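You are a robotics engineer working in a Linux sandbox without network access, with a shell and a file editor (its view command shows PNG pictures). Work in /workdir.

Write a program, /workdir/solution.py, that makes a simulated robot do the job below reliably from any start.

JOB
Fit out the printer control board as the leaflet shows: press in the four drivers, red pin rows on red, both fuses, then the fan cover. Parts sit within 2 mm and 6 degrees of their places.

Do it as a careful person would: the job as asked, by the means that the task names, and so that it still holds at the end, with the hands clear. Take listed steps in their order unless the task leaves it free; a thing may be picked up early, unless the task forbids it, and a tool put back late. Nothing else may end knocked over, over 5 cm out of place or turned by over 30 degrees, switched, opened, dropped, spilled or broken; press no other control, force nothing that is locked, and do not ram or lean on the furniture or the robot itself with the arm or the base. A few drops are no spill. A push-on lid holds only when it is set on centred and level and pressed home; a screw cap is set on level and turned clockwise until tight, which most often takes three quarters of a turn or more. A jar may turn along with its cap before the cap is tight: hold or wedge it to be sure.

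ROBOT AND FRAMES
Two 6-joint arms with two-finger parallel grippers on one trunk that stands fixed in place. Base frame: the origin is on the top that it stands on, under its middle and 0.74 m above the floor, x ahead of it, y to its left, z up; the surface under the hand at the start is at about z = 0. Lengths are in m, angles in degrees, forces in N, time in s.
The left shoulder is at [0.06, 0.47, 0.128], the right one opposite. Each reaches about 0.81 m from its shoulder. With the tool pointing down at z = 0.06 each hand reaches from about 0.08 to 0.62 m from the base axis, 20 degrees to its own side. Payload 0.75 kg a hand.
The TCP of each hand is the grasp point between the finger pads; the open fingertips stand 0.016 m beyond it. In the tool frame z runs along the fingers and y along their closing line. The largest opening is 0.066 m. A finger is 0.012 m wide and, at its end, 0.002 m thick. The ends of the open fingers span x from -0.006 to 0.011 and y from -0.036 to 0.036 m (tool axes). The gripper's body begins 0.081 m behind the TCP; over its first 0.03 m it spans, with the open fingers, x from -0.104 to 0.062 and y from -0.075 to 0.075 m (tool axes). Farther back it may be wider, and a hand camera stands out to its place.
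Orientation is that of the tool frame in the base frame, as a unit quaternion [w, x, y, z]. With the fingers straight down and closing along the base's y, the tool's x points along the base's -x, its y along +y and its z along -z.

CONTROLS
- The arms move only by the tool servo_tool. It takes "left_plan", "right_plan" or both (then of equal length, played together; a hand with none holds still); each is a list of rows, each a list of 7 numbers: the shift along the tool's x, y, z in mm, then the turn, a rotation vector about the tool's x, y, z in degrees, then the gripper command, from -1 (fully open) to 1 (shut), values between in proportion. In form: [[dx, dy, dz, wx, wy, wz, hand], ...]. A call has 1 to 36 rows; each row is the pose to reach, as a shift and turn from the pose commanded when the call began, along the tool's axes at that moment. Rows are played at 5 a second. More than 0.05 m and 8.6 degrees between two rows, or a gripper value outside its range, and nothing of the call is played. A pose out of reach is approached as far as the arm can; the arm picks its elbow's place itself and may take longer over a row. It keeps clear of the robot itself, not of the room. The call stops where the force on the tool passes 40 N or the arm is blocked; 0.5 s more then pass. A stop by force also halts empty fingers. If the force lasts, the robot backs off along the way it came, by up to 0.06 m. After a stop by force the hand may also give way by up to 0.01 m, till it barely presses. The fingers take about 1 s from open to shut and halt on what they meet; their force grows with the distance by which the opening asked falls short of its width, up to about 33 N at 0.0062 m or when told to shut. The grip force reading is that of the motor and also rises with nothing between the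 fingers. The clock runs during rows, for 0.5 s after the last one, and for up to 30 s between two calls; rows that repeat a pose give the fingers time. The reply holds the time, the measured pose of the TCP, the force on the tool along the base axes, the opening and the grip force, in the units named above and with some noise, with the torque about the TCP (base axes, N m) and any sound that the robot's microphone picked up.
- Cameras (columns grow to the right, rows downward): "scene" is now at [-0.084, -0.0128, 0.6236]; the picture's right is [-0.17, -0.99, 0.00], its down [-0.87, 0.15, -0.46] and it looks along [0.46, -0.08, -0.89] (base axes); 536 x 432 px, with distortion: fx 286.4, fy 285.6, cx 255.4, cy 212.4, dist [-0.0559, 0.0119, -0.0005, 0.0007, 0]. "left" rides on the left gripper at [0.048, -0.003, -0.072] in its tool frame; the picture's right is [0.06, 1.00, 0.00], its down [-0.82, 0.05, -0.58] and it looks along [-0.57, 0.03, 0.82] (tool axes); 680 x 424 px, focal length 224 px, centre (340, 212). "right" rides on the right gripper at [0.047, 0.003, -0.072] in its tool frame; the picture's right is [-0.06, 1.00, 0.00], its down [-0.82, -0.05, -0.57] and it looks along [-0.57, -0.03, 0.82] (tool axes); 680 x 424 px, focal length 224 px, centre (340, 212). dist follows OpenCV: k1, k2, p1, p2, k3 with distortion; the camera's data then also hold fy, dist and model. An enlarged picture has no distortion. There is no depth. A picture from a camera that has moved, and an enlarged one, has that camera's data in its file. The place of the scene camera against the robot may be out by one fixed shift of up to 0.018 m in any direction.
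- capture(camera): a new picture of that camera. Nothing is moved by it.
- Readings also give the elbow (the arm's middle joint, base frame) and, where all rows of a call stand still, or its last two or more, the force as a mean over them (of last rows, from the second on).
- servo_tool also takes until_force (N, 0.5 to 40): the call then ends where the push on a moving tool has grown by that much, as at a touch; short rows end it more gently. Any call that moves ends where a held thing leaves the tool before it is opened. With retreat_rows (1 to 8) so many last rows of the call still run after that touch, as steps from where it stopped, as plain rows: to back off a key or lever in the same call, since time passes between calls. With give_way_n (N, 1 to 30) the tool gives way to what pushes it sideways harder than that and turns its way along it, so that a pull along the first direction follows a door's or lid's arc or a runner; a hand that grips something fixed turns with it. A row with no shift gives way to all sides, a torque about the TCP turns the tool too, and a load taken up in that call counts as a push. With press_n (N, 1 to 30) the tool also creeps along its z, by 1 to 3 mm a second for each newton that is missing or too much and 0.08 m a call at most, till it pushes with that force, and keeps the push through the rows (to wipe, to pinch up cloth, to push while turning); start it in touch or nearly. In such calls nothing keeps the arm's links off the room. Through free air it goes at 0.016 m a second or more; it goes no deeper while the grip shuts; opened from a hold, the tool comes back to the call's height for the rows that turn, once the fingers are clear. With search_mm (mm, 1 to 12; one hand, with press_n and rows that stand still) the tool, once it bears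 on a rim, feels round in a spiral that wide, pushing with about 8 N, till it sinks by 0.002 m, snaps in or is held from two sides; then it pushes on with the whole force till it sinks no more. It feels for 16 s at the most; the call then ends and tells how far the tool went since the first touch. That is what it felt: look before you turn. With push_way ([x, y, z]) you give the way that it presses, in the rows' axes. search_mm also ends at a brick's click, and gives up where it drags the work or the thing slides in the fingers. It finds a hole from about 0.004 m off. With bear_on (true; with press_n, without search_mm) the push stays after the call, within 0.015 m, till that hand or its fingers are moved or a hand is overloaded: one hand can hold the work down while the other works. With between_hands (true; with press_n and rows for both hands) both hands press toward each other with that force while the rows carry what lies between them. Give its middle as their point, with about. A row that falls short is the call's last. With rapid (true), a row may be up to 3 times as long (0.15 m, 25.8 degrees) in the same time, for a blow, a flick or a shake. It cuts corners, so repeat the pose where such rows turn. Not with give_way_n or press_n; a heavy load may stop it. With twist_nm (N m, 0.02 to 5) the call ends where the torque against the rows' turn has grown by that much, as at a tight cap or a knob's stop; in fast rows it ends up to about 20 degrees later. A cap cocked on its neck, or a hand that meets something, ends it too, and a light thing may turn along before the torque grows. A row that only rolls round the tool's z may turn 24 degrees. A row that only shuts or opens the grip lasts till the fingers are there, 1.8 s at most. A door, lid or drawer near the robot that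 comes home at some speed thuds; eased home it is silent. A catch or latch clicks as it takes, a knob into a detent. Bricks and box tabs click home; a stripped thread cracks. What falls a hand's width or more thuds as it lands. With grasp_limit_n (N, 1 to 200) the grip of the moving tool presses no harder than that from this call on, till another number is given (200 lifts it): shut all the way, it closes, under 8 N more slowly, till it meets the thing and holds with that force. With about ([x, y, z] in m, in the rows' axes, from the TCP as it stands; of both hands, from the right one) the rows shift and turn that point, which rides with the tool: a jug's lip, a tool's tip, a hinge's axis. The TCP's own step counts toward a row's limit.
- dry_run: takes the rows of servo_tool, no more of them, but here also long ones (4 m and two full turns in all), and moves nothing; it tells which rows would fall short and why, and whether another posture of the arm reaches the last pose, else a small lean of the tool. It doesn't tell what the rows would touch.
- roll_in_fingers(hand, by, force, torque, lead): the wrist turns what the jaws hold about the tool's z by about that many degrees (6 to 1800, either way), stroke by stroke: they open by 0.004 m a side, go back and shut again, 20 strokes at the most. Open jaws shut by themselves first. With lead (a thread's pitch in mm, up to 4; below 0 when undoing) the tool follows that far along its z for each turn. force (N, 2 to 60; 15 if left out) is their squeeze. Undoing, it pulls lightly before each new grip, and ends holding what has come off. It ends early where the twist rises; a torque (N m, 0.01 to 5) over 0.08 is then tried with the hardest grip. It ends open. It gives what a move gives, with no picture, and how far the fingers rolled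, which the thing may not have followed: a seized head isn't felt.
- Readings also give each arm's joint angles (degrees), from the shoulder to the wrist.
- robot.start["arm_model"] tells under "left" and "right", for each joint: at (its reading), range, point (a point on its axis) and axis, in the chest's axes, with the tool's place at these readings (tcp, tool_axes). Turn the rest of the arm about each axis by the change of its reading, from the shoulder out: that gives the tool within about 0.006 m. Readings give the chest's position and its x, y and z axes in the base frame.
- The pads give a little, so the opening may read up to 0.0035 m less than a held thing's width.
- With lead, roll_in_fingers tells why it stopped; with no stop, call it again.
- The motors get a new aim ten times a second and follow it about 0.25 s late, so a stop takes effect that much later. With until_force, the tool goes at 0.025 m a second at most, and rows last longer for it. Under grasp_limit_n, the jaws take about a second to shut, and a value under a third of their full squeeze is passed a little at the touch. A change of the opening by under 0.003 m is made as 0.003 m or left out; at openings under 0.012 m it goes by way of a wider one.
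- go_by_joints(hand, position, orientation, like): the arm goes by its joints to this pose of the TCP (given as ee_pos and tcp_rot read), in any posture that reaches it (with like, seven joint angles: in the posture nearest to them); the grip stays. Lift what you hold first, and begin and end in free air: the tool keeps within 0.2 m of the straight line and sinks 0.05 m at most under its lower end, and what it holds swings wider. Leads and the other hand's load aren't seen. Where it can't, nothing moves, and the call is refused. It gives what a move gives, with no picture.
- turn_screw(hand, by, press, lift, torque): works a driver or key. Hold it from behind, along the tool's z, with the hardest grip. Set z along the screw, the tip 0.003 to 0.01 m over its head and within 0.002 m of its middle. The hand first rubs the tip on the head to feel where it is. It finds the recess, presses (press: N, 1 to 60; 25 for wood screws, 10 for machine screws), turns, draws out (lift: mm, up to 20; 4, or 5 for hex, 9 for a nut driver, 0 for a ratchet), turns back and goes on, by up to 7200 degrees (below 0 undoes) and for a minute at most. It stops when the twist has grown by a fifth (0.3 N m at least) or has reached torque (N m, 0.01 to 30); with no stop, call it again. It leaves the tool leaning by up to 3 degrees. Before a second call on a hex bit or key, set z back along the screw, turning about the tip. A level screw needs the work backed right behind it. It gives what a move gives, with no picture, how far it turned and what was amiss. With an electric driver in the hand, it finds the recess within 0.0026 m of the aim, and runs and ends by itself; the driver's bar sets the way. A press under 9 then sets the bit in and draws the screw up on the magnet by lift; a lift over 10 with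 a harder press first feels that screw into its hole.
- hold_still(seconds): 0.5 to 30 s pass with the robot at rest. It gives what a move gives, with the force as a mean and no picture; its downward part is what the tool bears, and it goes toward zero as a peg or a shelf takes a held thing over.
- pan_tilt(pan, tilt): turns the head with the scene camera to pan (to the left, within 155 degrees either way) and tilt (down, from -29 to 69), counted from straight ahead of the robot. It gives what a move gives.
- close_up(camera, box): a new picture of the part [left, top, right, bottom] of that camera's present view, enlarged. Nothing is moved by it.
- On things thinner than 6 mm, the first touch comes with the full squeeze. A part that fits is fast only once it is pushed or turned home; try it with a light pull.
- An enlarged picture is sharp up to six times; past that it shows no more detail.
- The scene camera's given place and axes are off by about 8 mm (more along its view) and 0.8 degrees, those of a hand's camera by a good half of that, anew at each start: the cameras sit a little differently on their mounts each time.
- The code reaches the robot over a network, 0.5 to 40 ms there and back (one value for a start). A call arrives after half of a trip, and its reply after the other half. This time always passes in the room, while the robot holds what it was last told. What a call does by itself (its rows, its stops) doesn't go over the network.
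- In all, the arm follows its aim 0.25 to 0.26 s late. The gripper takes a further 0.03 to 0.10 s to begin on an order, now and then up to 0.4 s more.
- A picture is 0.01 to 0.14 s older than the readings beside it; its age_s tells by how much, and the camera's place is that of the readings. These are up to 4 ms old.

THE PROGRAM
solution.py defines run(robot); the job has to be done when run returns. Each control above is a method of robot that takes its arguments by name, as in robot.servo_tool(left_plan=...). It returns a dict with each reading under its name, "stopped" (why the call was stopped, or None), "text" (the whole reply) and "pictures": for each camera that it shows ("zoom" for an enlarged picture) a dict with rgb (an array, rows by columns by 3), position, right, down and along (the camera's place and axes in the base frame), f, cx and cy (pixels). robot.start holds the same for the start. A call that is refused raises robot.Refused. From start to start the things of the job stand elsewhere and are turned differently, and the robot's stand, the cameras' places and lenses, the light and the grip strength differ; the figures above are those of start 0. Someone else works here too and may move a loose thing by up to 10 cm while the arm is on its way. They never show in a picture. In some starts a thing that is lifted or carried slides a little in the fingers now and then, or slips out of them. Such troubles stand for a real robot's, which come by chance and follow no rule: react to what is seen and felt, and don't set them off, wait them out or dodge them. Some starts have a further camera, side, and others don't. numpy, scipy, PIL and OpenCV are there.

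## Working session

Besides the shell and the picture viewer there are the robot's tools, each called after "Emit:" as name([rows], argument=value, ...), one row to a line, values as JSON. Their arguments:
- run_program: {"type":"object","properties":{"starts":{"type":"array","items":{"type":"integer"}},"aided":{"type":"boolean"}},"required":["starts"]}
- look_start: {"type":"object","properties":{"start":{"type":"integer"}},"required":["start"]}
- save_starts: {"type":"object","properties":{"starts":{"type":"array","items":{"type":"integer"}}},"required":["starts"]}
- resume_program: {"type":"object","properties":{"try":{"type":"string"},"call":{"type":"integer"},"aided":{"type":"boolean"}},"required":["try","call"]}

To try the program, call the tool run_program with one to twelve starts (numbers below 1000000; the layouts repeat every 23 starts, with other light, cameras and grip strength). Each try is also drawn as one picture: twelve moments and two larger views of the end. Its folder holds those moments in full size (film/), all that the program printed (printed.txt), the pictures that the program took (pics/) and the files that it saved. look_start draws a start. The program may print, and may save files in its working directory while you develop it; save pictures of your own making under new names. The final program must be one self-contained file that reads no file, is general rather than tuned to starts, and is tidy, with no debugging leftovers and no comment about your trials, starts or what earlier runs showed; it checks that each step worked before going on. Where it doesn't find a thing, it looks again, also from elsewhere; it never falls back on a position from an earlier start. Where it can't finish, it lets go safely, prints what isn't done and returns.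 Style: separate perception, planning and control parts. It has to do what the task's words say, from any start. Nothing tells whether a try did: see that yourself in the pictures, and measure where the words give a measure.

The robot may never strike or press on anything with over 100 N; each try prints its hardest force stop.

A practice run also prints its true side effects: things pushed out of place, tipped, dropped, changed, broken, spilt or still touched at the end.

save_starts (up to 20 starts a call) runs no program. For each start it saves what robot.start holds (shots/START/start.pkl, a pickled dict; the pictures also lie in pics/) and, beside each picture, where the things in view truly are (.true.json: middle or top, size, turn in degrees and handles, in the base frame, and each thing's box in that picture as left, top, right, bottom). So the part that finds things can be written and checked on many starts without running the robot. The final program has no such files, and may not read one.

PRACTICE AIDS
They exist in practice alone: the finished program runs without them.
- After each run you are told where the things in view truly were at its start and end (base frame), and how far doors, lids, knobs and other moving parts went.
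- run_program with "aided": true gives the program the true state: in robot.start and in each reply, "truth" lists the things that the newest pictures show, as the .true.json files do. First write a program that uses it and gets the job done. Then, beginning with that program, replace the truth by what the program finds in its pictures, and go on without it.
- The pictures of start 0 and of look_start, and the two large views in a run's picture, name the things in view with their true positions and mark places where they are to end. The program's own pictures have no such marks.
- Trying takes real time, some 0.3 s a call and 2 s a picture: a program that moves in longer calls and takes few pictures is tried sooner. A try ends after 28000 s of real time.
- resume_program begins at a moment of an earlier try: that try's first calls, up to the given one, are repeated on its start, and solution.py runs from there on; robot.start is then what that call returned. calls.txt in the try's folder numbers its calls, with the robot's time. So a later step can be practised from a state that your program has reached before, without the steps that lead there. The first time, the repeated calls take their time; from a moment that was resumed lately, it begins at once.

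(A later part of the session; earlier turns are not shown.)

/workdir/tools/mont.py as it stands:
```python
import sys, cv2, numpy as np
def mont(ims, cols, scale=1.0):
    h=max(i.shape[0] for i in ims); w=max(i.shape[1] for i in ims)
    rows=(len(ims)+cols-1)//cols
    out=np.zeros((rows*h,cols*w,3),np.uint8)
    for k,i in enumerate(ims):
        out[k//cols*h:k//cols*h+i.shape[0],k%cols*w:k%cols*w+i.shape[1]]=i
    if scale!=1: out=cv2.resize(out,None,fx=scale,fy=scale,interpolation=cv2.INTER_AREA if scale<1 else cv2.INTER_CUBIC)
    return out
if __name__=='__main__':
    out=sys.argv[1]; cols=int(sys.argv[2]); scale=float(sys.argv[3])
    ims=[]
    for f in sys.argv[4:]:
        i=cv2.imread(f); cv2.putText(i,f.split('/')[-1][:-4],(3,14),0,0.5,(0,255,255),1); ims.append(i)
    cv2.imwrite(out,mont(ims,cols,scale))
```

```bash
cd /workdir && cat src/f_planning.py
```

```text
# ======================================================================================
# Planning: grasps, the moves that bring a part to its seat, and ways through the air
# ======================================================================================

# The hand in the tool frame (mm): a finger's sections as z, x range and thickness, and points on the gripper's body
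FINGER = np.array([(16, -2.5, 9.4, 2), (8, -6, 11, 4), (-24, -8, 18, 17.5), (-78, -14, 25, 24)])
BODY = np.array([point for xs, ys, zs in (
    ((-20, 5, 30), range(-75, 76, 15), (-81, -106)),                    # rail
    ((-104, -83, -62, -41), range(-30, 31, 20), (-96, -144)),           # housing
    ((46, 62), (-22, 0, 22), (-70, -98)),                               # camera
    ((-45, 0, 45), (-45, -22, 0, 22, 45), (-130, -165, -200)),          # wrist
) for point in itertools.product(xs, ys, zs)]) * MM
RISE = 45 * MM                                                          # from where a part or a seat is approached
BEST_LEAN = turn(Y, 12)[:, 2]                                           # "down" in the tool frame when seating a part


def finger_points(opening, levels=(16, 12, 8, 3, -3, -10, -17, -24, -40, -58, -78)):
    points = []
    for z in levels:
        low, high, thick = (np.interp(-z, -FINGER[:, 0], FINGER[:, i]) for i in (1, 2, 3))
        points += [(x, side * (opening / MM / 2 + y), z)
                   for x in (low, (low + high) / 2, high) for y in (0, thick) for side in (-1, 1)]
    return np.array(points) * MM


def transform_all(frames, points):
    return points @ np.swapaxes(frames[..., :3, :3], -1, -2) + frames[..., None, :3, 3]


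def clearances(relief, tools, *openings):
    """For tool poses: how high the fingers stay over the things on the table, and the gripper's body over all."""
    fingers = transform_all(tools, np.vstack([finger_points(opening) for opening in openings]))
    body = transform_all(tools, BODY)
    ground = relief.under(fingers, relief.fine)
    return (np.where(ground > 0, fingers[..., 2] - ground, 1.0).min(-1),
            (body[..., 2] - relief.under(body, relief.coarse)).min(-1))


def crowding(arm, tools):
    """How deep, from 0 to 1, tool poses lie in the zones that the robot keeps clear round its base and mast."""
    points = transform_all(tools, np.vstack([BODY[::3], finger_points(40 * MM, (16, -40))[::3]]))
    gaps = [np.linalg.norm(np.maximum(np.abs(points - middle) - half, 0), axis=-1).min(-1) for middle, half in (
        (arm.kinematics.shoulder * [1, 1, 0], (0.08, 0.08, 0.07)), (0 * Z, (0.02, 0.02, 0.06)))]
    return np.clip((50 * MM - np.min(gaps, axis=0)) / (35 * MM), 0, 1)


def posture_costs(arm, relief, tools, *openings):
    """How awkward these tool poses are for an arm: from 0 for easy to infinite."""
    if len(tools) > 3000:
        return np.concatenate([posture_costs(arm, relief, half, *openings) for half in np.array_split(tools, 2)])
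    above = tools.copy()
    above[:, 2, 3] += RISE + 15 * MM
    (q, room), (high_q, high_room) = arm.reach(tools), arm.reach(above)
    room = np.minimum(room, high_room)
    usable = (room > 0.09) & (np.abs(q - high_q).max(1) < 0.9) & (np.abs(q[:, 3]) < 2.0) & (tools[:, 2, 2] < -0.52)
    costs, tools = np.full(len(tools), np.inf), tools[usable]
    fingers, body = clearances(relief, tools, *openings)
    costs[usable] = np.where((body < 3 * MM) | (fingers < -10 * MM), np.inf,
                             np.maximum(1 - body / (15 * MM), 0) ** 2 + np.maximum(-fingers, 0) / (2 * MM)
                             + np.maximum(1 - room[usable] / 0.35, 0) ** 2 + 0.3 * (1 + tools[:, 2, 2])
                             + 3 * crowding(arm, tools) ** 2)
    for shunned in arm.stops + arm.misses:
        costs[usable] += 1.5 * np.exp((tools[:, :3, 2] @ shunned[:3, 2] - 1) / 0.03
                                      - np.sum((tools[:, :2, 3] - shunned[:2, 3]) ** 2, 1) / (40 * MM) ** 2)
    return costs


def seating_costs(grasps):
    """How ill tool poses in a part's frame suit its seating: the camera has to see it from the side, not end-on."""
    up = grasps[:, 2, :3]
    return 6 * (1 + up @ BEST_LEAN) + 9 * np.maximum(up[:, 0], 0)


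def floor_of(model, place):
    """The level plane under a part, in its own frame: normal and offset."""
    return (*place[2, :3], (model.shape.corners @ place[2, :3]).min() + 0.5 * MM)


SEAT_FLOOR = (0.0, 0.0, 1.0, 0.5 * MM)


class Grasps:
    """The ways to pinch a part by one grip: from all round the closing line, either way up."""

    def __init__(self, grip):
        self.grip, self.opening, self.width = grip, grip.opening * MM, grip.width * MM
        closing, first = np.eye(3)[grip.axis], X if grip.axis == 2 else -Z
        self.rotations = np.array([axes_from(side * closing, turn(closing, angle) @ first)
                                   for angle in range(0, 360, 4) for side in (-1, 1)])
        ticks = [[np.mean(extent)] if axis == grip.axis else np.linspace(*extent, 11)
                 for axis, extent in enumerate(grip.box)]
        self.face = MM * np.array(list(itertools.product(*ticks)))
        self.area = np.prod(np.ptp(grip.box, axis=1)) / grip.width

    def covered(self, origins, axes):
        """How much of the face (mm^2) a finger covers, for origins and axes of the tool in the part's frame."""
        local = (self.face - origins[..., None, :]) @ axes / MM
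        behind = 16 - local[..., 2]
        inside = np.minimum(behind, np.minimum(local[..., 0] + 1.5 + 0.15 * behind, 9.4 + 0.2 * behind - local[..., 0]))
        return np.clip(inside + 0.5, 0, 1).mean(-1) * self.area

    def deepest(self, floors):
        """For each way, the tool's pose in the part's frame that covers most of the face and keeps the fingers
        above the floors; with the area (mm^2) covered."""
        middle, axes = self.face.mean(0), self.rotations
        sideways = np.linspace(-8, 8, 33)[:, None] * MM
        origins = middle - axes @ TIP + sideways[..., None] * axes[:, :, 0]
        corners = np.einsum("kij,pj->kpi", axes, np.vstack([finger_points(width, (16, 8, 0))
                                                            for width in (self.opening, self.width)]))
        depth = np.full(origins.shape[:2], 7 * MM)
        for *normal, offset in [*floors, (*Z, self.grip.lowest * MM)]:
            slack = origins @ normal + (corners @ normal).min(1) - offset
            depth = np.minimum(depth, slack / np.maximum(-axes[:, :, 2] @ normal, 1e-3))
        origins = origins + depth[..., None] * axes[:, :, 2]
        area = self.covered(origins, axes)
        best, ways = (area * (1 - 12 * np.abs(sideways))).argmax(0), np.arange(len(axes))
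        tools = np.tile(np.eye(4), (len(axes), 1, 1))
        tools[:, :3, :3], tools[:, :3, 3] = axes, origins[best, ways]
        return tools, area[best, ways]


@dataclass
class Move:
    """One arm takes a thing by one way of one grip and sets it down at the end pose, which may be its seat."""
    arm: object
    thing: Thing
    grasps: Grasps
    way: int
    end: np.ndarray
    seating: bool
    cost: float
    held: np.ndarray = None     # the thing's pose in the tool frame, once it is taken
    imprint: Imprint = None

    @property
    def holding(self):
        return self.arm.command > 0.9 and self.arm.opening > max(self.grasps.width - 5 * MM, 1 * MM)

    @property
    def foot(self):
        """The point of the held thing that meets the seat first, in the tool frame."""
        return apply(self.held, -self.thing.model.lead_in * Z)

    def grasp(self):
        """The tool's pose in the part's frame, for where the part lies now."""
        model = self.thing.model
        floors = [floor_of(model, self.thing.place), SEAT_FLOOR if self.seating else floor_of(model, self.end)]
        return self.grasps.deepest(floors)[0][self.way]


def free_spots(relief, count):
    """Well spread spots on the table with the most room around them."""
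    room = cv2.distanceTransform((relief.heights == 0).astype(np.uint8), cv2.DIST_L2, 3) * MM
    spots = np.array([(x, y, 0) for x in np.arange(0.15, 0.44, 0.01) for y in np.arange(-0.38, 0.26, 0.01)])
    worth = np.minimum(relief.under(spots, room), 0.1)
    chosen = []
    while len(chosen) < count and worth.max() > 28 * MM:
        chosen.append((spots[worth.argmax()], worth.max()))
        worth[np.linalg.norm(spots - chosen[-1][0], axis=1) < 50 * MM] = 0
    return chosen


def stations(thing, relief):
    """Where else a thing can be set down on the way: for each of its landings, its poses and their costs."""
    model, spots, groups = thing.model, free_spots(relief, 16), []
    for rest in model.landings:
        places = np.array([model.resting(rest, yaw, spot) for spot, _ in spots for yaw in range(0, 360, 20)])
        costs = np.repeat([0.2 - 2 * room for _, room in spots], 18)
        if spots:
            clear = relief.under(transform_all(places, model.shape.edge_points[::8]), relief.coarse).max(1) == 0
            changes = (gap(thing.place, place) for place in places)
            clear &= [distance > 25 * MM or angle > 25 for distance, angle in changes]
            if clear.any():
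                groups.append((places[clear], costs[clear]))
    return groups


def lies_free(thing, relief):
    """Whether a thing lies in one of its rests on the bare table, where its pose can be seen beyond doubt."""
    model = thing.model
    return (relief.under(apply(thing.place, model.shape.edge_points), relief.fine).max() == 0
            and angle_between(model.nearest_rest(thing.place)[2], thing.place[2, :3]) < 8
            and thing.corners[:, 2].min() < 3 * MM)


def plan_move(thing, arms, relief, seat=None, shun=None):
    """The first of the cheapest moves that bring a thing to a seat, or None.

    Without a seat the aim is any station; shun then gives the added cost of its poses.
    """
    model = thing.model
    groups = [(thing.place[None], np.zeros(1))] + stations(thing, relief)
    floors = [floor_of(model, places[0]) for places, _ in groups]
    if seat is not None:
        groups.append((np.array([seat @ pose(turn(Z, yaw)) for yaw in (0, 180)[:1 + model.symmetric]]), np.zeros(1)))
        floors.append(SEAT_FLOOR)
    options = []
    for rank, grasps in enumerate(map(Grasps, model.grips)):
        pairs = {}
        for a, b in itertools.combinations_with_replacement(range(len(groups)), 2):
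            tools, area = grasps.deepest([floors[a], floors[b]])
            pairs[a, b] = pairs[b, a] = np.where(area > 7, 1 + rank + 8 / np.maximum(area, 1), np.inf)
            if a == b:
                pairs[a] = tools
        for arm in arms:
            reach = [posture_costs(arm, relief, (places[:, None] @ pairs[a]).reshape(-1, 4, 4), grasps.opening,
                                   *[grasps.width] * (a == 0)).reshape(len(places), -1) + costs[:, None]
                     for a, (places, costs) in enumerate(groups)]
            if seat is not None:
                reach[-1] += seating_costs(pairs[len(groups) - 1])
            options.append((arm, grasps, pairs, reach))
    ends = range(1, len(groups))
    to_go = {b: shun(groups[b][0]) if seat is None else np.full(len(groups[b][0]), 0 if b == ends[-1] else np.inf)
             for b in ends}
    for _ in range(2 if seat is not None else 0):
        for a in ends[:-1]:
            for _, _, pairs, reach in options:
                onward = np.min([pairs[a, b] + (reach[b] + to_go[b][:, None]).min(0) for b in ends], axis=0)
                to_go[a] = np.minimum(to_go[a], (reach[a] + onward).min(1))
    moves = []
    for (arm, grasps, pairs, reach), b in itertools.product(options, ends):
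        seating = seat is not None and b == ends[-1]
        costs = reach[0] + pairs[0, b] + reach[b] + to_go[b][:, None] + 5 * (seating and not lies_free(thing, relief))
        index, way = np.unravel_index(costs.argmin(), costs.shape)
        moves.append(Move(arm, thing, grasps, way, groups[b][0][index], seating, costs.min()))
    best = min(moves, key=lambda move: move.cost, default=None)
    return best if best and np.isfinite(best.cost) else None


def plan_step(scene, arms, model, seat):
    """The next move toward a seat: of a part of this model, or of one that is in the way. None if none helps."""

    def cheapest(without):
        moves = [plan_move(thing, arms, scene.relief([thing, without]), seat) for thing in scene.of(model)]
        return min(filter(None, moves), key=lambda move: move.cost, default=None)

    def distance(thing, point):
        return np.linalg.norm((apply(thing.place, thing.model.shape.edge_points) - point)[:, :2], axis=1).min()

    def aside(thing, points):
        return plan_move(thing, arms, scene.relief([thing]), shun=lambda places: sum(
            4 * np.maximum(1 - np.linalg.norm(places[:, :3, 3] - point, axis=1) / 0.2, 0) for point in points))

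    points = [seat[:3, 3]] + [thing.middle for thing in scene.of(model)]
    others = sorted((thing for thing in scene.loose if thing.model is not model and not scene.in_own_seat(thing)),
                    key=lambda thing: min(distance(thing, point) for point in points))
    for thing in others:
        if distance(thing, points[0]) < 30 * MM and thing.corners[:, 2].max() > seat[2, 3]:
            return aside(thing, points)
    move = cheapest(None)
    for thing in others[:2] if move is None or move.cost > 7 else []:
        freed = cheapest(thing)
        clearing = aside(thing, points) if freed else None
        if clearing and (move is None or clearing.cost + freed.cost < move.cost):
            return clearing
    return move


def plan_press(arms, relief, seat, height, yaw, opening):
    """The best arm and upright tool pose, at a yaw or opposite, with the fingertips at a height over a seat."""
    tools = np.array([seat @ pointing_down([0, 0, height], yaw + half) @ pose(None, -TIP) for half in (0, 180)])
    costs = np.array([posture_costs(arm, relief, tools, opening)
                      + 5 * np.linalg.norm(seat[:3, 3] - arm.kinematics.shoulder) for arm in arms])
    if not np.isfinite(costs.min()):
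        raise Interrupted("a seat is out of reach")
    arm, tool = np.unravel_index(costs.argmin(), costs.shape)
    return arms[arm], tools[tool]


def plan_way(arm, relief, goal, carried=None):
    """Joint targets that take the hand through free air to a tool pose, as low as is safe; or None.

    carried are points of a held thing in the tool frame.
    """
    points = np.vstack([finger_points(max(arm.opening, 0)), BODY] + ([] if carried is None else [carried]))

    def room(q):
        spots = apply(arm.kinematics.forward(q + arm.offsets), points)
        return (spots[:, 2] - relief.under(spots, relief.coarse)).min()

    def crowded(q):
        return crowding(arm, arm.kinematics.forward(q + arm.offsets))

    def free(*corners):
        legs = (np.linspace(a, b, int(np.abs(b - a).max() / 0.04) + 2) for a, b in zip(corners, corners[1:]))
        return all(room(q) > needed and arm.overhang(q) < allowed and crowded(q) < tight for leg in legs for q in leg)

    def exits(tool, q, height, steps):
        vias = (arm.reach(shifted(tool, step + Z * max(height - tool[2, 3], 0))) for step in steps)
        return [via for via, reach in vias if reach > 0.02 and free(q, via)] or [q]

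    first, last = arm.q, arm.joints_for(goal)
    needed = min(20 * MM, room(first) - 2 * MM, room(last) - 2 * MM)
    allowed = max(arm.overhang(first), arm.overhang(last), 0) + 8 * MM
    tight = max(crowded(first), crowded(last)) + 0.3
    home = arm.joints_for(pointing_down([0.26, arm.outward * 0.22, 0.22]))
    sidesteps = [0 * X] + [turn(Z, yaw)[:, 0] * length for length in (0.05, 0.12) for yaw in range(0, 360, 45)]
    heights = (0, 0.08, 0.11, 0.14, 0.18, 0.23)
    for steps, detour, height in itertools.product((sidesteps[:1], sidesteps), ([], [home]), heights):
        for out, back in itertools.product(exits(arm.tool, first, height, steps), exits(goal, last, height, steps)):
            if free(out, *detour, back):
                return [out, *detour, back, last]
    return None
```

```bash
cd /workdir && cat src/e_scene.py
```

```text
# ======================================================================================
# Perception: the parts and what else stands on the table
# ======================================================================================

EVERY_WAY = [turn(Z, 137.5 * i) @ [math.sqrt(1 - z * z), 0, z] for i, z in enumerate(np.linspace(-0.98, 0.98, 60))]


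DEBUG = []  #D
@dataclass(eq=False)
class Thing:
    model: Model
    place: np.ndarray
    snapped: bool = False     # whether it was heard to go home

    @property
    def middle(self):
        return apply(self.place, self.model.shape.middle)

    @property
    def corners(self):
        return apply(self.place, self.model.shape.corners)


def stands_in(thing, seat):
    """Whether a thing stands in a seat, the right way round, though maybe not yet home; a slender one may lean."""
    model, place = thing.model, inverse(seat) @ thing.place
    heading = abs(place[1, 1]) if model.symmetric else place[1, 1]
    beside = np.linalg.norm((place[:3, 3] - place[2, 3] * place[:3, 2])[:2])
    return (beside < 2 * MM and place[2, 3] < model.lead_in and heading > math.cos(math.radians(14))
            and angle_between(place[:3, 2], Z) < (33 if model.slender else 14))


def patches(view, mask, joined):
    """For each patch of a mask: its spot on the table, its area (mm^2), its pixels and a window around it."""
    labels, _ = ndimage.label(cv2.dilate(mask.astype(np.uint8), np.ones((joined, joined))))
    for index, window in enumerate(ndimage.find_objects(labels), 1):
        window = tuple(slice(max(part.start - 10, 0), part.stop + 10) for part in window)
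        own = (labels[window] == index) & mask[window]
        spot = view.on_plane((np.argwhere(own).mean(0) + [window[0].start, window[1].start])[::-1], 7 * MM)
        if -0.05 < spot[0] < 0.58 and abs(spot[1]) < 0.56:
            pixel = apply(inverse(view.camera), spot)[2] / view.picture.f / MM
            yield spot * [1, 1, 0], own.sum() * pixel ** 2, own, window


def candidate_spots(view, explained):
    """Patches that the explained blocks do not account for: (spot, whether it may be the cover, table around it)."""
    red, blue, green, purple, table = map(view.picture.likeness, ("red", "blue", "green", "purple", "table"))
    open_view = ~view.outline(np.vstack([explained, view.fingers]), 3)
    spots = []
    for spot, area, own, window in patches(view, (red + blue + green + purple > 0.5) & open_view, 7):
        if area > 14 and (area < 900 or red[window][own].mean() > 0.6):
            spots.append((spot, area >= 900, table[window][~own].mean()))
    for spot, area, own, window in patches(view, (table < 0.5) & open_view, 3):
        if 60 < area < 900 and all(np.linalg.norm(spot - other[0]) > 12 * MM for other in spots):
            spots.append((spot, False, table[window][~own].mean()))
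    return sorted(spots, key=lambda entry: not entry[1])


def settled(model, place, camera):
    """The pose made exact by the knowledge that a part lies on the table, or at least not in it."""
    middle, rotation, rest = apply(place, model.shape.middle), place[:3, :3], model.nearest_rest(place)
    ray = middle - camera[:3, 3]
    low = apply(place, model.shape.corners)[:, 2].min()
    if angle_between(rest[2], place[2, :3]) < 6 and low < 0.8 * MM - 0.006 * ray[2]:
        rotation = rest
    elif low > 0:
        return place
    height = -((model.shape.corners - model.shape.middle) @ rotation[2]).min()
    middle = middle + ray * np.clip((height - middle[2]) / ray[2], -0.04, 0.02)
    return pose(rotation, [*middle[:2], height] - rotation @ model.shape.middle)


def match_part(view, picture, model, places, leeway, prior=belief(20, 15), thorough=False):
    """Fits a part near the best of some poses; if thorough, also tilted from the best fits.

    Returns the area (mm^2) that matches its colours, the support of its edges and its pose in the base frame.
    """
    cell, reaches = (2 * MM, (8, 6, 4, 3, 2, 1.5, 1, 0.6)) if model.large else (0.8 * MM, (2.5, 2, 1.5, 1, 1, 0.6, 0.4))
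    unseen = view.accounted(picture)
    ranked = scan(model.shape, [inverse(view.camera) @ place for place in places], picture, cell, leeway, unseen)
    starts = [view.camera @ place for score, place in ranked[:5 + len(places) // 12] if score > 0.6 * ranked[0][0] > 0]

    def match(start):
        place = view.fit(model.shape, start, [picture], reaches, prior).place
        area = max([score for score, _ in scan(model.shape, [place], picture, cell / 2, cell / 4, unseen)], default=0.0)
        support, count = edge_support(model.shape, place, picture, view.hidden)
        return max(area, 10) * support ** 3 * count ** 0.5, area, support, view.camera @ place

    matches = [(0.0, 0.0, 0.0, None)] + [match(start) for start in starts + places[:len(places) < 10]]
    for _, _, _, place in sorted(matches[1:], key=lambda entry: -entry[0])[:3 * thorough]:
        middle = apply(place, model.shape.middle)
        matches += [match(pose(turn(axis, 16), middle) @ shifted(place, -middle)) for axis in (X, -X, Y, -Y)]
    return max(matches, key=lambda entry: entry[0])[1:]


def identify(view, spot, models, any_pose=False):
    """The part, of one of these models, that lies near a spot; or None."""
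    large = models[0].large
    picture = view.enlarge(spot + Z * models[0].shape.radius / 3, 140 * MM if large else 28 * MM)
    pixel = (np.linalg.norm(view.camera[:3, 3] - spot) / picture.f / MM) ** 2
    found = []
    for model in models:
        if picture.likeness(model.colour)[~view.accounted(picture)].sum() * pixel < 30:
            continue
        rests = model.rests
        if any_pose:
            rests = rests + [align(up, Z) for up in EVERY_WAY if up[0] > -0.1 or not model.symmetric]
        places = [model.resting(rest, yaw, spot) for rest in rests for yaw in range(0, 360, 10 if large else 15)]
        area, support, place = match_part(view, picture, model, places, 70 * MM if large else 16 * MM,
                                          thorough=any_pose)
        if DEBUG: DEBUG.append(f'{model.name[:2]}{model.name.split()[1][0]} {area:.0f} {support:.2f}')  #D
        if area > (1200 if large else 50) and support > 0.5:
            if -16 * MM < apply(place, model.shape.corners)[:, 2].min() < (60 if any_pose else 6) * MM:
                found.append((area * support, Thing(model, settled(model, place, view.camera))))
    return max(found, key=lambda entry: entry[0])[1] if found else None


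def track(view, model, guess, leeway):
    """The pose of a part that is expected near a guess; or None."""
    middle = apply(guess, model.shape.middle)
    picture = view.enlarge(apply(guess, model.shape.corners), leeway)
    places = [pose(turn(Z, angle), middle) @ shifted(guess, -middle) for angle in (0, -10, 10, -20, 20)]
    _, support, place = match_part(view, picture, model, places, leeway)
    return place if support > 0.52 else None


def sight_in_seat(view, model, seat):
    """The pose of a part that is expected in a seat; or None."""
    picture = view.enlarge(apply(seat, model.shape.corners), 6 * MM)
    turns = ([turn(Y, lean) for lean in range(-24, 25, 6)] if model.slender
             else [turn(Z, yaw) for yaw in (0, -10, 10)])
    places = [seat @ pose(rotation) @ pose(None, Z * 2 * MM) for rotation in turns]
    _, support, place = match_part(view, picture, model, places, (2 if model.slender else 4) * MM, belief(2, 6))
    return place if support > 0.52 else None


def close_fit(view, picture, shape, guess):
    """The pose of a part that lies between the open fingers, near a guess; or None."""
    lying = belief((1.0, 1.0, 0.7), (0.7, 0.7, 3.0), view.camera[:3, :3].T)
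    steps, local = np.linspace(-4, 4, 33) * MM, inverse(view.camera) @ guess
    shifts = np.array(list(itertools.product(steps, steps, [0])))
    best = edge_supports(shape, local, picture, view.hidden, shifts)[0].argmax()
    aligned = view.camera @ shifted(local, shifts[best])
    fine, wide = (0.8, 0.5, 0.4), (4, 3, 2, 1.5, 1, 0.6, 0.4)
    places = [view.fit(shape, start, [picture], reaches, lying).place
              for start, reaches in ((guess, fine), (guess, wide), (aligned, fine))]
    supports = [edge_support(shape, place, picture, view.hidden)[0] for place in places]
    place = view.camera @ places[np.argmax(supports)]
    keep(view, shape, places[np.argmax(supports)], picture, 'take', guess)  #D
    note('take', max(supports), np.array(supports), (apply(place, shape.middle) - apply(guess, shape.middle)) * 1000, np.degrees(rotvec(place @ inverse(guess))))  #D
    return place if max(supports) > 0.45 else None


class Imprint:
    """The edges that a part showed as it was taken, laid on its shape. They tell how it has slid in the fingers."""

    def __init__(self, view, picture, thing):
        shape = self.shape = thing.model.shape
        self.random = np.random.default_rng(0)
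        place, ways = inverse(view.camera) @ thing.place, picture.edges()
        clear = (np.linalg.norm(ways, axis=2) > 0.6) & view.outline(thing.corners, 3, picture)
        pixels = self.random.permutation(np.argwhere(clear & ~view.outline(view.fingers, 3, picture)))[:1500, ::-1]
        depths = np.min([shape.cast(place, picture.rays(pixels + step))[0]
                         for step in ((0, 0), (3, 0), (-3, 0), (0, 3), (0, -3))], axis=0)
        pixels, depths = pixels[np.isfinite(depths)], depths[np.isfinite(depths)]
        self.points = apply(inverse(place), picture.rays(pixels) * depths[:, None])
        self.ways = ways[pixels[:, 1], pixels[:, 0]]

    def locate(self, view, held):
        """The part's pose in the tool frame, last known as held, and the share of the edges that are found there."""
        picture = view.enlarge(apply(view.tool @ held, self.shape.corners), 7 * MM)
        lens, points = inverse(view.eye.mount), apply(held, self.points) - TIP
        shown = np.flatnonzero(~view.hidden(apply(lens, points + TIP)))[:600]
        if len(shown) < 40:
            return held, 0.0
        points, ways = points[shown], self.ways[shown]
        usual = np.array([0.4 * MM, 0.3 * MM, 0.4 * MM, 0.004, 0.015, 0.01])
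        sliding = usual * [10, 1, 10, 1, 7, 1]

        def agreement(motions, field):
            moved = points @ Rotation.from_rotvec(-motions[:, 3:]).as_matrix() + motions[:, None, :3] + TIP
            return np.sum(sample(field, picture.project(apply(lens, moved))) * ways, 2).sum(1) / np.sum(ways ** 2)

        def worth(motions, field):
            still, slid = (0.5 * np.sum((motions / spread) ** 2, 1) for spread in (usual, sliding))
            return 100 * agreement(motions, field) - np.minimum(still, 5 + slid)

        coarse, fine = picture.edges(4.0), picture.edges()
        wide = self.random.normal(0, sliding, (6000, 6)) * [1, 0, 1, 0, 1, 0]
        results = []
        for start in [np.zeros(6), *wide[np.argsort(-worth(wide, coarse))[:4]]]:
            motions = start + self.random.normal(0, usual, (300, 6))
            for _ in range(8):
                best = motions[np.argsort(-worth(motions, fine))[:30]]
                motions = self.random.multivariate_normal(best[:10].mean(0), 1.5 * np.cov(best.T), 300)
            results.append(best.mean(0))
        motion = results[worth(np.array(results), fine).argmax()]
        return pose(rot(motion[3:]), TIP + motion[:3]) @ shifted(held, -TIP), float(agreement(motion[None], fine)[0])


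class Relief:
    """How high things stand over the table, on a millimetre grid."""

    ORIGIN = np.array([-0.25, -0.75])
    SIZE = (1000, 1400)
    LEVELS = np.array([0, 3, 6, 9, 12, 16, 20, 26, 33, 41, 50, 60]) * MM
    SLOPE = 1.45      # what is taller than the top level is taken to rise like a leaflet on its stand,
    BACK = 0.46       # and beyond this x to go on rising to the back of the bench

    def __init__(self, heights):
        self.heights = heights
        self.fine = cv2.dilate(heights, cv2.getStructuringElement(cv2.MORPH_ELLIPSE, (5, 5)))
        self.coarse = cv2.dilate(heights, cv2.getStructuringElement(cv2.MORPH_ELLIPSE, (23, 23)))

    @classmethod
    def carve(cls, views, known):
        """Heights of all that is neither table nor known blocks: space is free where a view sees through it."""
        free = np.zeros((len(cls.LEVELS),) + cls.SIZE, bool)
        for view in views:
            picture, world = view.picture, inverse(view.camera)
            through = (picture.likeness("table") > 0.5) & (picture.likeness("dark") < 0.9) | view.outline(known, 2)
            through &= ~view.outline(view.fingers, 2)
            picture.forget()
            through = cv2.morphologyEx(through.astype(np.uint8), cv2.MORPH_OPEN, np.ones((3, 3)))
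            lens = np.array([[picture.f, 0, picture.centre[0]], [0, picture.f, picture.centre[1]], [0, 0, 1]])
            for seen, level in zip(free, cls.LEVELS):
                plane = np.column_stack([world[:3, 1] * MM, world[:3, 0] * MM, apply(world, [*cls.ORIGIN, level])])
                depth = np.add.outer(plane[2, 1] * np.arange(cls.SIZE[0]),
                                     plane[2, 0] * np.arange(cls.SIZE[1]) + plane[2, 2])
                seen |= (depth > 0.03) & (cv2.warpPerspective(through, lens @ plane, cls.SIZE[::-1],
                                                              flags=cv2.WARP_INVERSE_MAP | cv2.INTER_NEAREST) > 0)
        free[-1] = True
        covered = cv2.morphologyEx((~free[0]).astype(np.uint8), cv2.MORPH_OPEN, np.ones((4, 4)))
        heights = cls.LEVELS[free.argmax(0)] * covered
        tall, run = heights == cls.LEVELS[-1], cv2.distanceTransform(covered, cv2.DIST_L2, 3)
        back = slice(int((cls.BACK - cls.ORIGIN[0]) / MM), None)
        tall[back] = np.maximum.accumulate(ndimage.binary_opening(tall[back], np.ones((9, 9))))
        run[back] = np.maximum(run[back], np.cumsum(tall[back], axis=0))
        return np.where(tall, np.clip(cls.SLOPE * run * MM, cls.LEVELS[-1], 0.28), heights).astype(np.float32)

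    @classmethod
    def raised(cls, heights, blocks):
        """A relief of these heights with blocks (corners in the base frame) added."""
        layer = np.zeros_like(heights)
        for corners in sorted(np.reshape(blocks, (-1, 8, 3)), key=lambda corners: corners[:, 2].max()):
            fill_outline(layer, (corners[:, :2] - cls.ORIGIN)[:, ::-1] / MM, float(corners[:, 2].max()))
        return cls(np.maximum(heights, layer))

    @classmethod
    def under(cls, points, layer):
        cells = np.clip(np.round((points[..., :2] - cls.ORIGIN) / MM).astype(int), 0, np.array(cls.SIZE) - 1)
        return layer[cells[..., 0], cells[..., 1]]


class Scene:
    """The board, the parts that are loose or seated, and the heights of everything else."""

    def __init__(self, board, pillars):
        self.board, self.pillars = board, pillars
        self.loose, self.seated = [], []
        self.doubtful = []
        self.clutter = np.zeros(Relief.SIZE, np.float32)

    def blocks(self, without=()):
        things = [thing.corners for thing in self.loose + self.seated if thing not in without]
        return np.vstack([apply(self.board, BOARD.corners), self.pillars] + things)

    def relief(self, without=()):
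        return Relief.raised(self.clutter, self.blocks(without))

    def bench_edge(self, side):
        """How far to one side the bench was seen to reach; a wall may stand beyond."""
        spots = np.stack(np.meshgrid(np.arange(0.25, 0.45, 0.01), side * np.arange(0.45, 0.64, 0.005)), axis=-1)
        bare = (Relief.under(spots, self.clutter) == 0).mean(1) > 0.4
        return 0.45 + 0.005 * int(np.cumprod(bare).sum())

    def of(self, model):
        return [thing for thing in self.loose if thing.model is model]

    def over_board(self, point, margin):
        return bool(np.all(np.abs(apply(inverse(self.board), point)[:2]) < BOARD.corners[:, :2].max(0) + margin))

    def screened(self, view):
        """A view that knows of the board and of what is seated on it."""
        for shape, place in [(BOARD, self.board)] + [(thing.model.shape, thing.place) for thing in self.seated]:
            view = view.past(shape, place)
        return view

    def doubts(self, large):
        """The doubtful spots of the table that no known part accounts for, the most promising first."""
        groups = []
        for spot, _, table in (entry for entry in self.doubtful if entry[1] == large):
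            near = [group for group in groups if np.linalg.norm(group[0] - spot) < (50 if large else 14) * MM]
            if near:
                near[0][1] += table
            elif all(np.linalg.norm(thing.corners - spot, axis=1).min() > 10 * MM for thing in self.loose):
                groups.append([spot, table])
        return [spot for spot, _ in sorted(groups, key=lambda group: -group[1])
                if spot[0] < Relief.BACK or Relief.under(spot, self.clutter) <= Relief.LEVELS[-1] + MM]

    def board_spots(self, large):
        """Spots that cover the board, at the heights where a fallen part comes to rest."""
        grid = [(0, 0, 22)] if large else itertools.product((-45, -15, 15, 45), (-75, -45, -15, 15, 45, 75), [12])
        return list(apply(self.board, np.array(list(grid)) * MM))

    def open_steps(self):
        """The steps that are not yet done: label, model and seat."""
        steps = [(label, model, self.board @ seat) for label, model, seat in STEPS]
        return [step for step in steps if not any(stands_in(thing, step[2]) for thing in self.seated)]

    def in_own_seat(self, thing):
        return any(model is thing.model and stands_in(thing, seat) for _, model, seat in self.open_steps())

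    def distrust(self, point):
        """Counts the seated parts near a point as loose again, so that they are checked and pressed anew."""
        for thing in [thing for thing in self.seated if np.linalg.norm(thing.middle - point) < 32 * MM]:
            self.seated.remove(thing)
            self.loose.append(thing)

    def missing(self):
        models = [model for _, model, _ in STEPS]
        for thing in self.loose + self.seated:
            models.remove(thing.model)
        return list(dict.fromkeys(models))

    def examine(self, view, spot, large, any_pose=False):
        """Takes in the missing part that lies near a spot, if one does."""
        models = [model for model in self.missing() if model.large == large]
        thing = identify(self.screened(view), spot, models, any_pose) if models else None
        if thing is None or any(np.linalg.norm(thing.middle - other.middle) < 8 * MM
                                for other in self.loose + self.seated if other.model.large == large):
            return False
        self.loose.append(thing)
        return True

    def examine_seats(self, view, large):
        """Takes in the missing parts of a size that stand in their seats."""
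        for _, model, seat in self.open_steps():
            if model.large == large and model in self.missing() and not any(stands_in(t, seat) for t in self.loose):
                place = sight_in_seat(self.screened(view), model, seat)
                if place is not None and stands_in(Thing(model, place), seat):
                    self.loose.append(Thing(model, place))

    def take_in(self, view):
        """Identifies the things that a view shows well and that lie free; the rest is noted as doubtful."""
        for spot, large, table in candidate_spots(view, self.blocks()):
            if any(np.linalg.norm(thing.corners - spot, axis=1).min() < 8 * MM for thing in self.loose):
                continue
            around = spot + (70 * MM if large else 12 * MM) * np.array([X, Y, -X, -Y, 0 * Z])
            near = np.linalg.norm((spot - view.camera[:3, 3])[:2]) < 0.25
            if not (near and table > 0.3 and view.pixels(around)[1].all() and self.examine(view, spot, large)):
                self.doubtful.append((spot, large, table))
```

```bash
cd /workdir && ls runs/052_start102 | head -40; cat runs/052_start102/notes.txt | cut -c1-220 | head -60; cat runs/052_start102/printed.txt
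```

```text
calls.txt
film
film.png
log.pkl
moves.pkl
notes.txt
pics
printed.txt
scene0318.pkl
scene0328.pkl
scene0333.pkl
seat0206.jpg
seat0212.jpg
seat0223.jpg
seat0227.jpg
seat0235.jpg
seat0244.jpg
seat0248.jpg
seat0255.jpg
seat0266.jpg
seat0270.jpg
seat0277.jpg
seat0287.jpg
seat0291.jpg
seat0297.jpg
seat0306.jpg
seat0310.jpg
seat0318.jpg
solution.py
take0149.jpg
take0196.jpg
survey [] reF(348,-148,2.2;-118,87) blF(271,-316,2.2;62,87)
reF(348,-148,2.2;-118,87) right grip0 tilt -25->-25 to reF(150,130,2.2;140,87) cost 5.01
again 1.255 0.05
take 0.808 [0.81 0.81 0.81] [-0.29 -0.51 -0.34] [ 0.09 -0.06  0.15]
cover 15.001 24.244 [ 0.17  0.47 -1.45] 148.7
held 0.018 0.943 [-0.48 -0.07 -0.2 ] [ 0.01  0.29 -0.26]
held 0.018 0.904 [-0.    0.   -0.24] [-0.  0. -0.]
down [-0.22 -0.66 -0.56]
reF(150,129,2.2;140,87) left grip0 tilt -43->44 to SEAT cost 3.40
again 1.005 0.192
take 0.755 [0.75 0.75 0.75] [ 0.2  -0.05 -0.46] [ 0.08  0.06 -0.07]
cover 9.318 13.28 [-0.53 -0.41 -1.42] 196.2
held 0.018 0.959 [0.12 0.21 0.06] [-0.03  0.19  0.25]
held 0.018 0.726 [ 0.64 -0.13 -3.9 ] [-0.06  0.82  0.35]
board 0.5 130 [-0.47  0.1   0.07] [-0.05 -0.16  0.01]
held 0.018 0.712 [-2.14  0.01 -1.15] [ -0.   -14.09  -0.18]
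board 0.53 150 [-0.86  0.27 -0.18] [-0.06 -0.25  0.02]
miss [-0.6  0. ] 0.812
held 0.018 0.695 [ 0.03 -0.   -0.02] [-0.03 -0.05 -0.08]
board 0.58 238 [-0.69  0.97 -0.18] [-0.09 -0.11  0.19]
X off -0.6 F3 kin [40.47 40.27] x-3.3 vis [-3.05  6.12 40.28] rot [2.77 2.19 0.1 ] slid 0.0/0 snap False held (array([282.,  11.,  64.]), 69)
held 0.018 0.68 [ 0.    0.   -0.01] [-0.03 -0.25 -0.01]
board 0.37 137 [-0.33  0.31 -0.38] [ 0.02 -0.08  0.  ]
held 0.018 0.695 [ 0.    0.   -0.02] [-0.05 -0.06  0.08]
board 0.6 262 [-0.48  1.11 -0.17] [-0.1  -0.12  0.12]
miss [-0.08  0.  ] 0.227
held 0.018 0.702 [ 0.01  0.   -0.03] [-0.03 -0.06 -0.03]
board 0.61 269 [-0.35  1.   -0.16] [-0.11 -0.11  0.14]
X off -0.1 F5 kin [40.7  40.59 40.53] x-3.9 vis [-3.77  5.41 40.54] rot [3.39 2.58 0.03] slid 0.0/0 snap False held (array([283.,  12.,  64.]), 70)
held 0.018 0.691 [-0.    0.   -0.01] [-0.02 -0.08 -0.06]
board 0.44 151 [-0.61  0.28 -0.38] [ 0.01 -0.1   0.11]
held 0.018 0.685 [-0.    0.13  0.05] [-0.05 -0.02 -0.03]
board 0.61 271 [-0.48  0.96 -0.11] [-0.12 -0.13  0.12]
miss [-0.97  0.  ] 0.191
held 0.018 0.681 [-0.01  0.01  0.02] [-0.05 -0.09 -0.01]
board 0.63 277 [-0.4   0.94 -0.13] [-0.14 -0.11  0.12]
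X off -1.0 F5 kin [40.41 40.31 40.21] x-4.8 vis [-4.62  5.9  40.22] rot [3.07 2.54 0.09] slid 0.0/0 snap False held (array([283.,  12.,  64.]), 70)
held 0.018 0.679 [-0.02 -0.    0.02] [-0.04 -0.03  0.  ]
board 0.47 172 [-0.7   0.33 -0.27] [-0.03 -0.09  0.16]
held 0.018 0.69 [-0.    0.    0.02] [-0.04  0.08 -0.02]
board 0.6 254 [-0.45  0.62 -0.05] [-0.18 -0.12  0.18]
miss [0.5 0. ] 0.252
held 0.018 0.69 [-0.01  0.    0.02] [-0.04  0.04 -0.04]
board 0.6 259 [-0.34  0.91 -0.27] [-0.12 -0.12  0.15]
X off 0.5 F5 kin [40.62 40.52 40.48] x-3.3 vis [-3.15  5.54 40.68] rot [3.69 2.29 0.33] slid 0.0/0 snap False held (array([282.,  12.,  64.]), 70)
held 0.018 0.682 [ 0.01  0.   -0.  ] [-0.05  0.12  0.03]
board 0.36 128 [-0.38  0.3  -0.22] [ 0.01 -0.06 -0.01]
held 0.018 0.687 [-0.01  0.    0.02] [-0.05 -0.03 -0.06]
board 0.57 240 [-0.55  1.04 -0.16] [-0.1  -0.1   0.18]
miss [0.69 0.  ] 0.055
held 0.018 0.693 [-0.    0.01  0.01] [-0.04  0.01 -0.04]
board 0.59 261 [-0.66  0.95  0.02] [-0.11 -0.09  0.12]
X off 0.7 F5 kin [40.45 40.33 40.27] x-3.3 vis [-3.42  5.86 40.08] rot [3.38 3.07 0.39] slid 0.0/0 snap False held (array([282.,  12.,  64.]), 71)
held 0.018 0.681 [ 0.    0.   -0.01] [-0.03  0.02  0.03]
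board 0.41 157 [-0.42  0.26 -0.26] [-0.01 -0.08  0.14]
held 0.018 0.693 [ 0.   -0.   -0.01] [-0.05 -0.03 -0.03]
board 0.57 241 [-0.43  1.03 -0.39] [-0.15 -0.12  0.18]
TROUBLE 317.8 the red fuse has slid too far in the fingers
TROUBLE 327.7 the left arm stopped: stopped in row 6 (left hand): the force on the tool passed its limit at 57 N (the readings are from after the stop); the commanded pose is now the measured one
TROUBLE 333.3 the left arm stopped: stopped in row 6 (left hand): the force on the tool passed its limit at 52 N (the readings are from after the stop); the commanded pose is now the measured one
Looking again: the red fuse has slid too far in the fingers
Looking again: the left arm stopped: stopped in row 6 (left hand): the force on the tool passed its limit at 57 N (the readings are from after the stop); the commanded pose is now the measured one
Looking again: the left arm stopped: stopped in row 6 (left hand): the force on the tool passed its limit at 52 N (the readings are from after the stop); the commanded pose is now the measured one
While withdrawing: the left arm stopped: stopped in row 6 (left hand): the force on the tool passed its limit at 59 N (the readings are from after the stop); the commanded pose is now the measured one
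Not done: 10 A fuse, 15 A fuse
```

View /workdir/runs/052_start102/film.png

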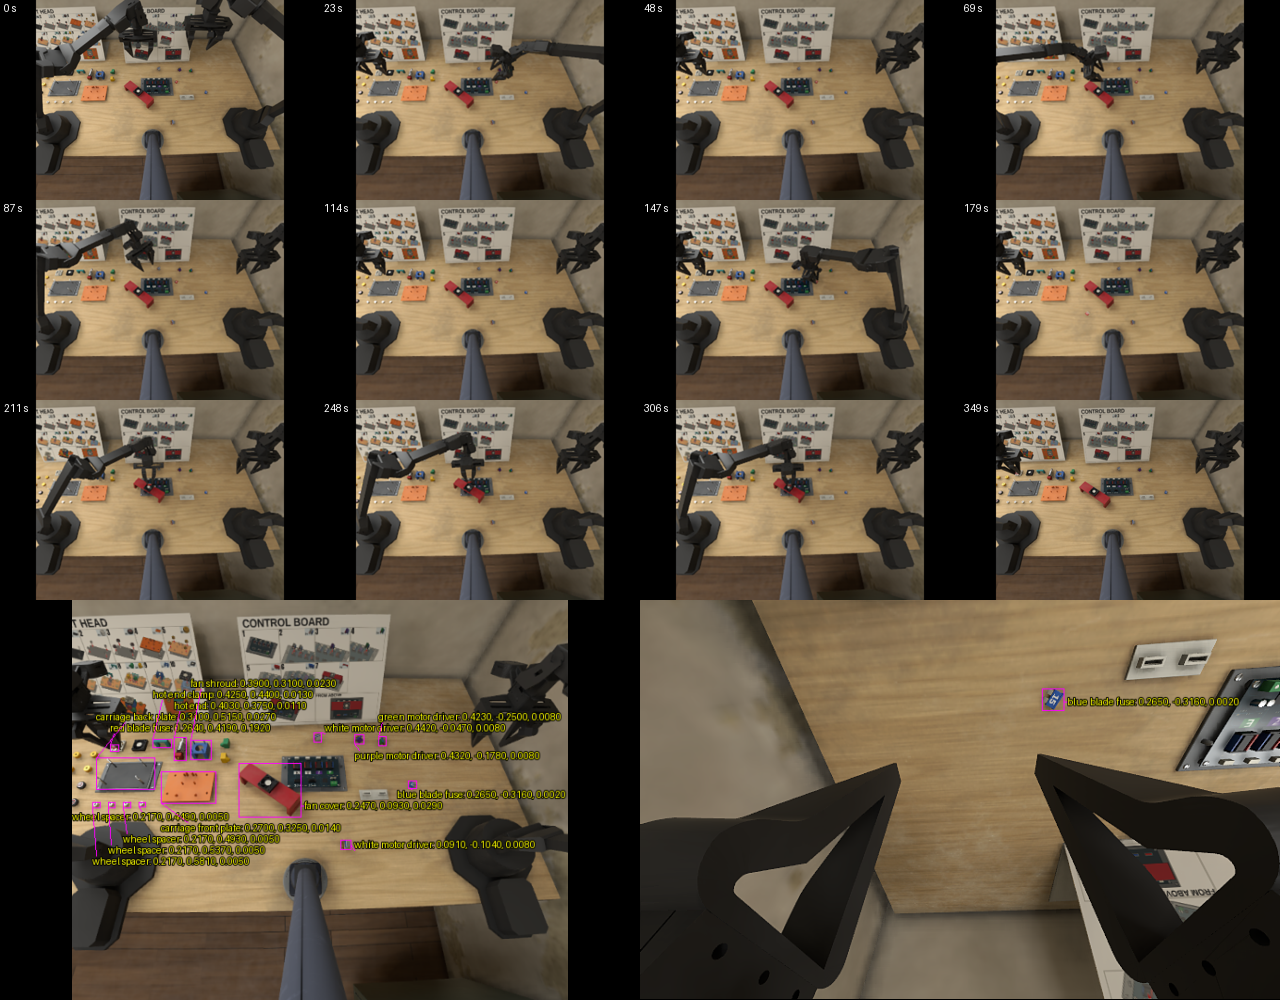

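```bash
cd /workdir && cat tools/mv.py; python3 tools/mv.py 052_start102 198 226 | cut -c1-170 | head -50; python3 tools/mv.py 052_start102 316 345 | cut -c1-170 | head -40
```

```text
import pickle,sys,glob,numpy as np
np.set_printoptions(precision=2,suppress=True,linewidth=200)
M=pickle.load(open(sorted(glob.glob(f'/workdir/runs/{sys.argv[1]}*/moves.pkl'),key=len)[0],'rb')); a,b=float(sys.argv[2]),float(sys.argv[3]); prev=None
for t,side,n,q,aim,f,op,p,heard,st in M:
    if a<=t<=b: print(f'{t:.1f} {side[0]} n{n} tcp',(p*1000).round(1),'dq',np.degrees(q-prev).round(2) if prev is not None else np.degrees(q).round(),'F',f,op,heard or '',(st or '')[:50]); prev=q
198.2 l n2 tcp [136.4 138.2  12.7] dq [-97.   7. 143.  89.  35.  44.] F [-0.4 -2.2 -0.4] 0.0181  
200.3 l n8 tcp [136.3 138.2  60. ] dq [  0.08  -9.7   -1.82 -15.45   1.88  18.97] F [-0.4  0.3 -5.1] 0.0181  
206.2 l n23 tcp [292.3  16.   83.7] dq [  45.54   60.83 -107.66 -107.93   78.34   55.75] F [-10.9  11.7  -1. ] 0.0182  
209.7 l n10 tcp [289.6  15.9  74.3] dq [ 0.19 -1.9   5.7  -0.25 -3.99  2.87] F [ 7.9  0.6 32.9] 0.0182  
210.4 l n1 tcp [292.3  12.4  75.6] dq [-0.34 -0.09 -0.99  1.26 -0.69  0.28] F [-7.5  9.  -0.3] 0.0181  
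211.1 l n1 tcp [292.5  11.7  77.5] dq [-0.04  0.02 -0.48 -0.03  0.2   0.01] F [-6.   8.2 -1.2] 0.0181  
211.8 l n1 tcp [291.3  11.9  74.9] dq [ 0.09 -0.22  1.19 -0.45 -0.68  0.62] F [ 11.  -12.5   7.9] 0.0181  
215.1 l n9 tcp [286.9  11.9  75.5] dq [ -3.4   -9.83  13.27  10.81 -12.61   1.51] F [ 5.5 -4.7 19.3] 0.0181  
215.8 l n1 tcp [287.   12.   75.8] dq [ 0.01 -0.28  0.42  0.05 -0.39  0.04] F [-3.8  3.   1.9] 0.0181  
216.5 l n1 tcp [287.1  11.9  75.9] dq [-0.01  0.02 -0.07  0.04  0.03 -0.01] F [-1.6  0.   1.6] 0.0181  
217.2 l n1 tcp [287.3  12.   75.9] dq [-0.01 -0.02 -0.    0.09 -0.01 -0.  ] F [-0.4  0.   2.2] 0.0181  
217.9 l n1 tcp [287.3  12.   75.8] dq [-0.11 -0.01 -0.04  0.29 -0.01  0.01] F [-1.1  0.9  3.8] 0.0181  
218.7 l n1 tcp [287.3  12.   75.7] dq [-0.04  0.   -0.04  0.12 -0.01 -0.03] F [-1.3 -0.4  3.2] 0.0181  
219.4 l n1 tcp [287.4  11.9  75.8] dq [-0.02 -0.04  0.04  0.06 -0.05 -0.01] F [-1.5 -0.7  1.5] 0.0181  
220.1 l n1 tcp [287.8  11.6  75.5] dq [-0.03  0.02 -0.05  0.15 -0.13 -0.54] F [0.7 0.1 5.8] 0.0181  
220.8 l n1 tcp [287.5  11.8  75.5] dq [ 0.    0.05 -0.05 -0.07  0.13 -0.02] F [-8.2 12.5  3.3] 0.0181  
221.5 l n1 tcp [287.5  11.9  75.4] dq [ 0.04  0.02  0.01 -0.09  0.03  0.02] F [ 2.2 -1.9 10.5] 0.0181  
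222.2 l n1 tcp [287.5  11.9  75.4] dq [ 0.04  0.03 -0.03 -0.1   0.04 -0.04] F [-6.3 11.2  7.1] 0.0181  
222.9 l n1 tcp [287.5  11.9  75.2] dq [-0.02  0.01 -0.    0.06 -0.01 -0.  ] F [ 4.4 -7.6 15.6] 0.0181  
224.5 l n1 tcp [287.7  11.7  75.8] dq [-0.01 -0.03 -0.06  0.04 -0.   -0.13] F [-5.4  6.6 -2.6] 0.0181  
316.2 l n1 tcp [286.8  13.1  75.6] dq [-56.  46.  52. -23.  98. 123.] F [-2.4  4.7  3.5] 0.0181  
317.1 l n1 tcp [287.1  12.7  75.8] dq [ 0.   -0.05  0.02  0.01 -0.17  0.28] F [ 2.1 -2.2  8.1] 0.0181  
317.8 l n1 tcp [287.3  11.8  75.7] dq [-0.04 -0.01 -0.02  0.02 -0.25  0.01] F [ 4.2 -5.   6.1] 0.0181  
324.0 l n24 tcp [140.  137.2  49.8] dq [-47.68 -40.66  93.36 119.44 -48.29 -90.67] F [-0.4 -0.2  3.5] 0.0181  
325.7 l n7 tcp [135.4 131.9  36.4] dq [-0.69  4.02  0.23  5.56  1.09 -5.9 ] F [1.9 1.5 5.8] 0.0181  stopped in row 6 (left hand): the force on the too
327.0 l n4 tcp [136.2 135.2  78.2] dq [  0.12 -10.09  -1.03 -10.61  -1.44  16.21] F [-1.1 -0.1 -5.3] 0.0181  
329.5 l n6 tcp [138.7 137.8  49.9] dq [ 0.3   5.88  0.62  3.96  0.24 -9.24] F [0.8 0.4 2. ] 0.0181  
331.2 l n7 tcp [134.8 132.8  35.4] dq [-0.51  4.16  0.41  6.13  0.91 -7.26] F [0.8 2.1 5.6] 0.0181  stopped in row 6 (left hand): the force on the too
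332.6 l n4 tcp [135.3 135.7  77.6] dq [  0.07 -10.07  -1.09 -10.62  -1.25  16.08] F [-1.   0.7 -5.4] 0.0181  
335.0 l n6 tcp [139.3 137.6  50. ] dq [ 0.52  6.    0.7   4.76  0.45 -9.08] F [-0.8 -0.9  2.2] 0.0181  
336.7 l n7 tcp [136.4 133.3  35.2] dq [-0.34  4.1   0.3   5.53  0.8  -6.63] F [ 2.9 -1.3  4.2] 0.0181  stopped in row 6 (left hand): the force on the too
338.0 l n4 tcp [136.3 134.3  76.4] dq [  0.07  -9.62  -1.44 -10.56  -1.32  16.31] F [-0.5 -0.3 -4.7] 0.0181  
340.3 r n5 tcp [ 269.9 -420.4  199.1] dq [116.99 -26.69 -22.42 -91.09  38.86 -29.36] F [-3.6 -2.1 -2.8] 0.0659  
```

```bash
cd /workdir && ls runs/052_start102/film runs/052_start102/pics | head -60; cat tools/at.py
```

```text
runs/052_start102/film:
00_0s.png
01_23s.png
02_48s.png
03_69s.png
04_87s.png
05_114s.png
06_147s.png
07_179s.png
08_211s.png
09_248s.png
10_306s.png
11_349s.png

runs/052_start102/pics:
000_left.json
000_left.png
000_right.json
000_right.png
000_scene.json
000_scene.png
013_right.json
013_right.png
014_zoom.json
014_zoom.png
016_right.json
016_right.png
017_zoom.json
017_zoom.png
018_zoom.json
018_zoom.png
020_right.json
020_right.png
021_zoom.json
021_zoom.png
022_zoom.json
022_zoom.png
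025_right.json
025_right.png
026_zoom.json
026_zoom.png
028_right.json
028_right.png
029_zoom.json
029_zoom.png
032_right.json
032_right.png
033_zoom.json
033_zoom.png
036_right.json
036_right.png
037_zoom.json
037_zoom.png
039_right.json
039_right.png
040_zoom.json
040_zoom.png
043_right.json
043_right.png
044_zoom.json
import sys,re,glob,os,cv2
sys.path.insert(0,'/workdir/tools')
from mont import mont
d='/workdir/runs/'+sys.argv[1]; t0,t1=map(float,sys.argv[2:4]); kind=sys.argv[4] if len(sys.argv)>4 else ''
ims=[]; F=sorted((f for f in glob.glob(d+'/pics/*.png') if '/000_' not in f),key=lambda f:int(os.path.basename(f).split('_')[0]))
C=[l.split() for l in open(d+'/calls.txt')]; C=[w for w in C if w[3] in ('capture','close_up')]
print(len(F),len(C))
for w,f in zip(C,F):
    if t0<=float(w[1])<=t1 and (not kind or re.search(kind,os.path.basename(f))):
        i=cv2.imread(f); cv2.putText(i,os.path.basename(f)[:-4]+' '+w[1],(3,18),0,0.6,(0,255,255),2); ims.append(i)
print(len(ims)); cv2.imwrite('/workdir/v/a.png',mont(ims[:12],3 if len(ims)>4 else 2,0.66 if len(ims)>4 else 1))
```

```bash
cd /workdir && python3 - <<'E'
import cv2,numpy as np
d='runs/052_start102/film/'
ims=[cv2.imread(d+f) for f in ('07_179s.png','08_211s.png','10_306s.png','11_349s.png')]
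print(ims[0].shape)
ims=[cv2.resize(i[100:290,150:370],None,fx=2.6,fy=2.6,interpolation=cv2.INTER_CUBIC) for i in ims]
cv2.imwrite('v/b.png',np.vstack([np.hstack(ims[:2]),np.hstack(ims[2:])]))
E
python3 tools/at.py 052_start102 190 213
```

```text
(400, 640, 3)
159 159
12
```

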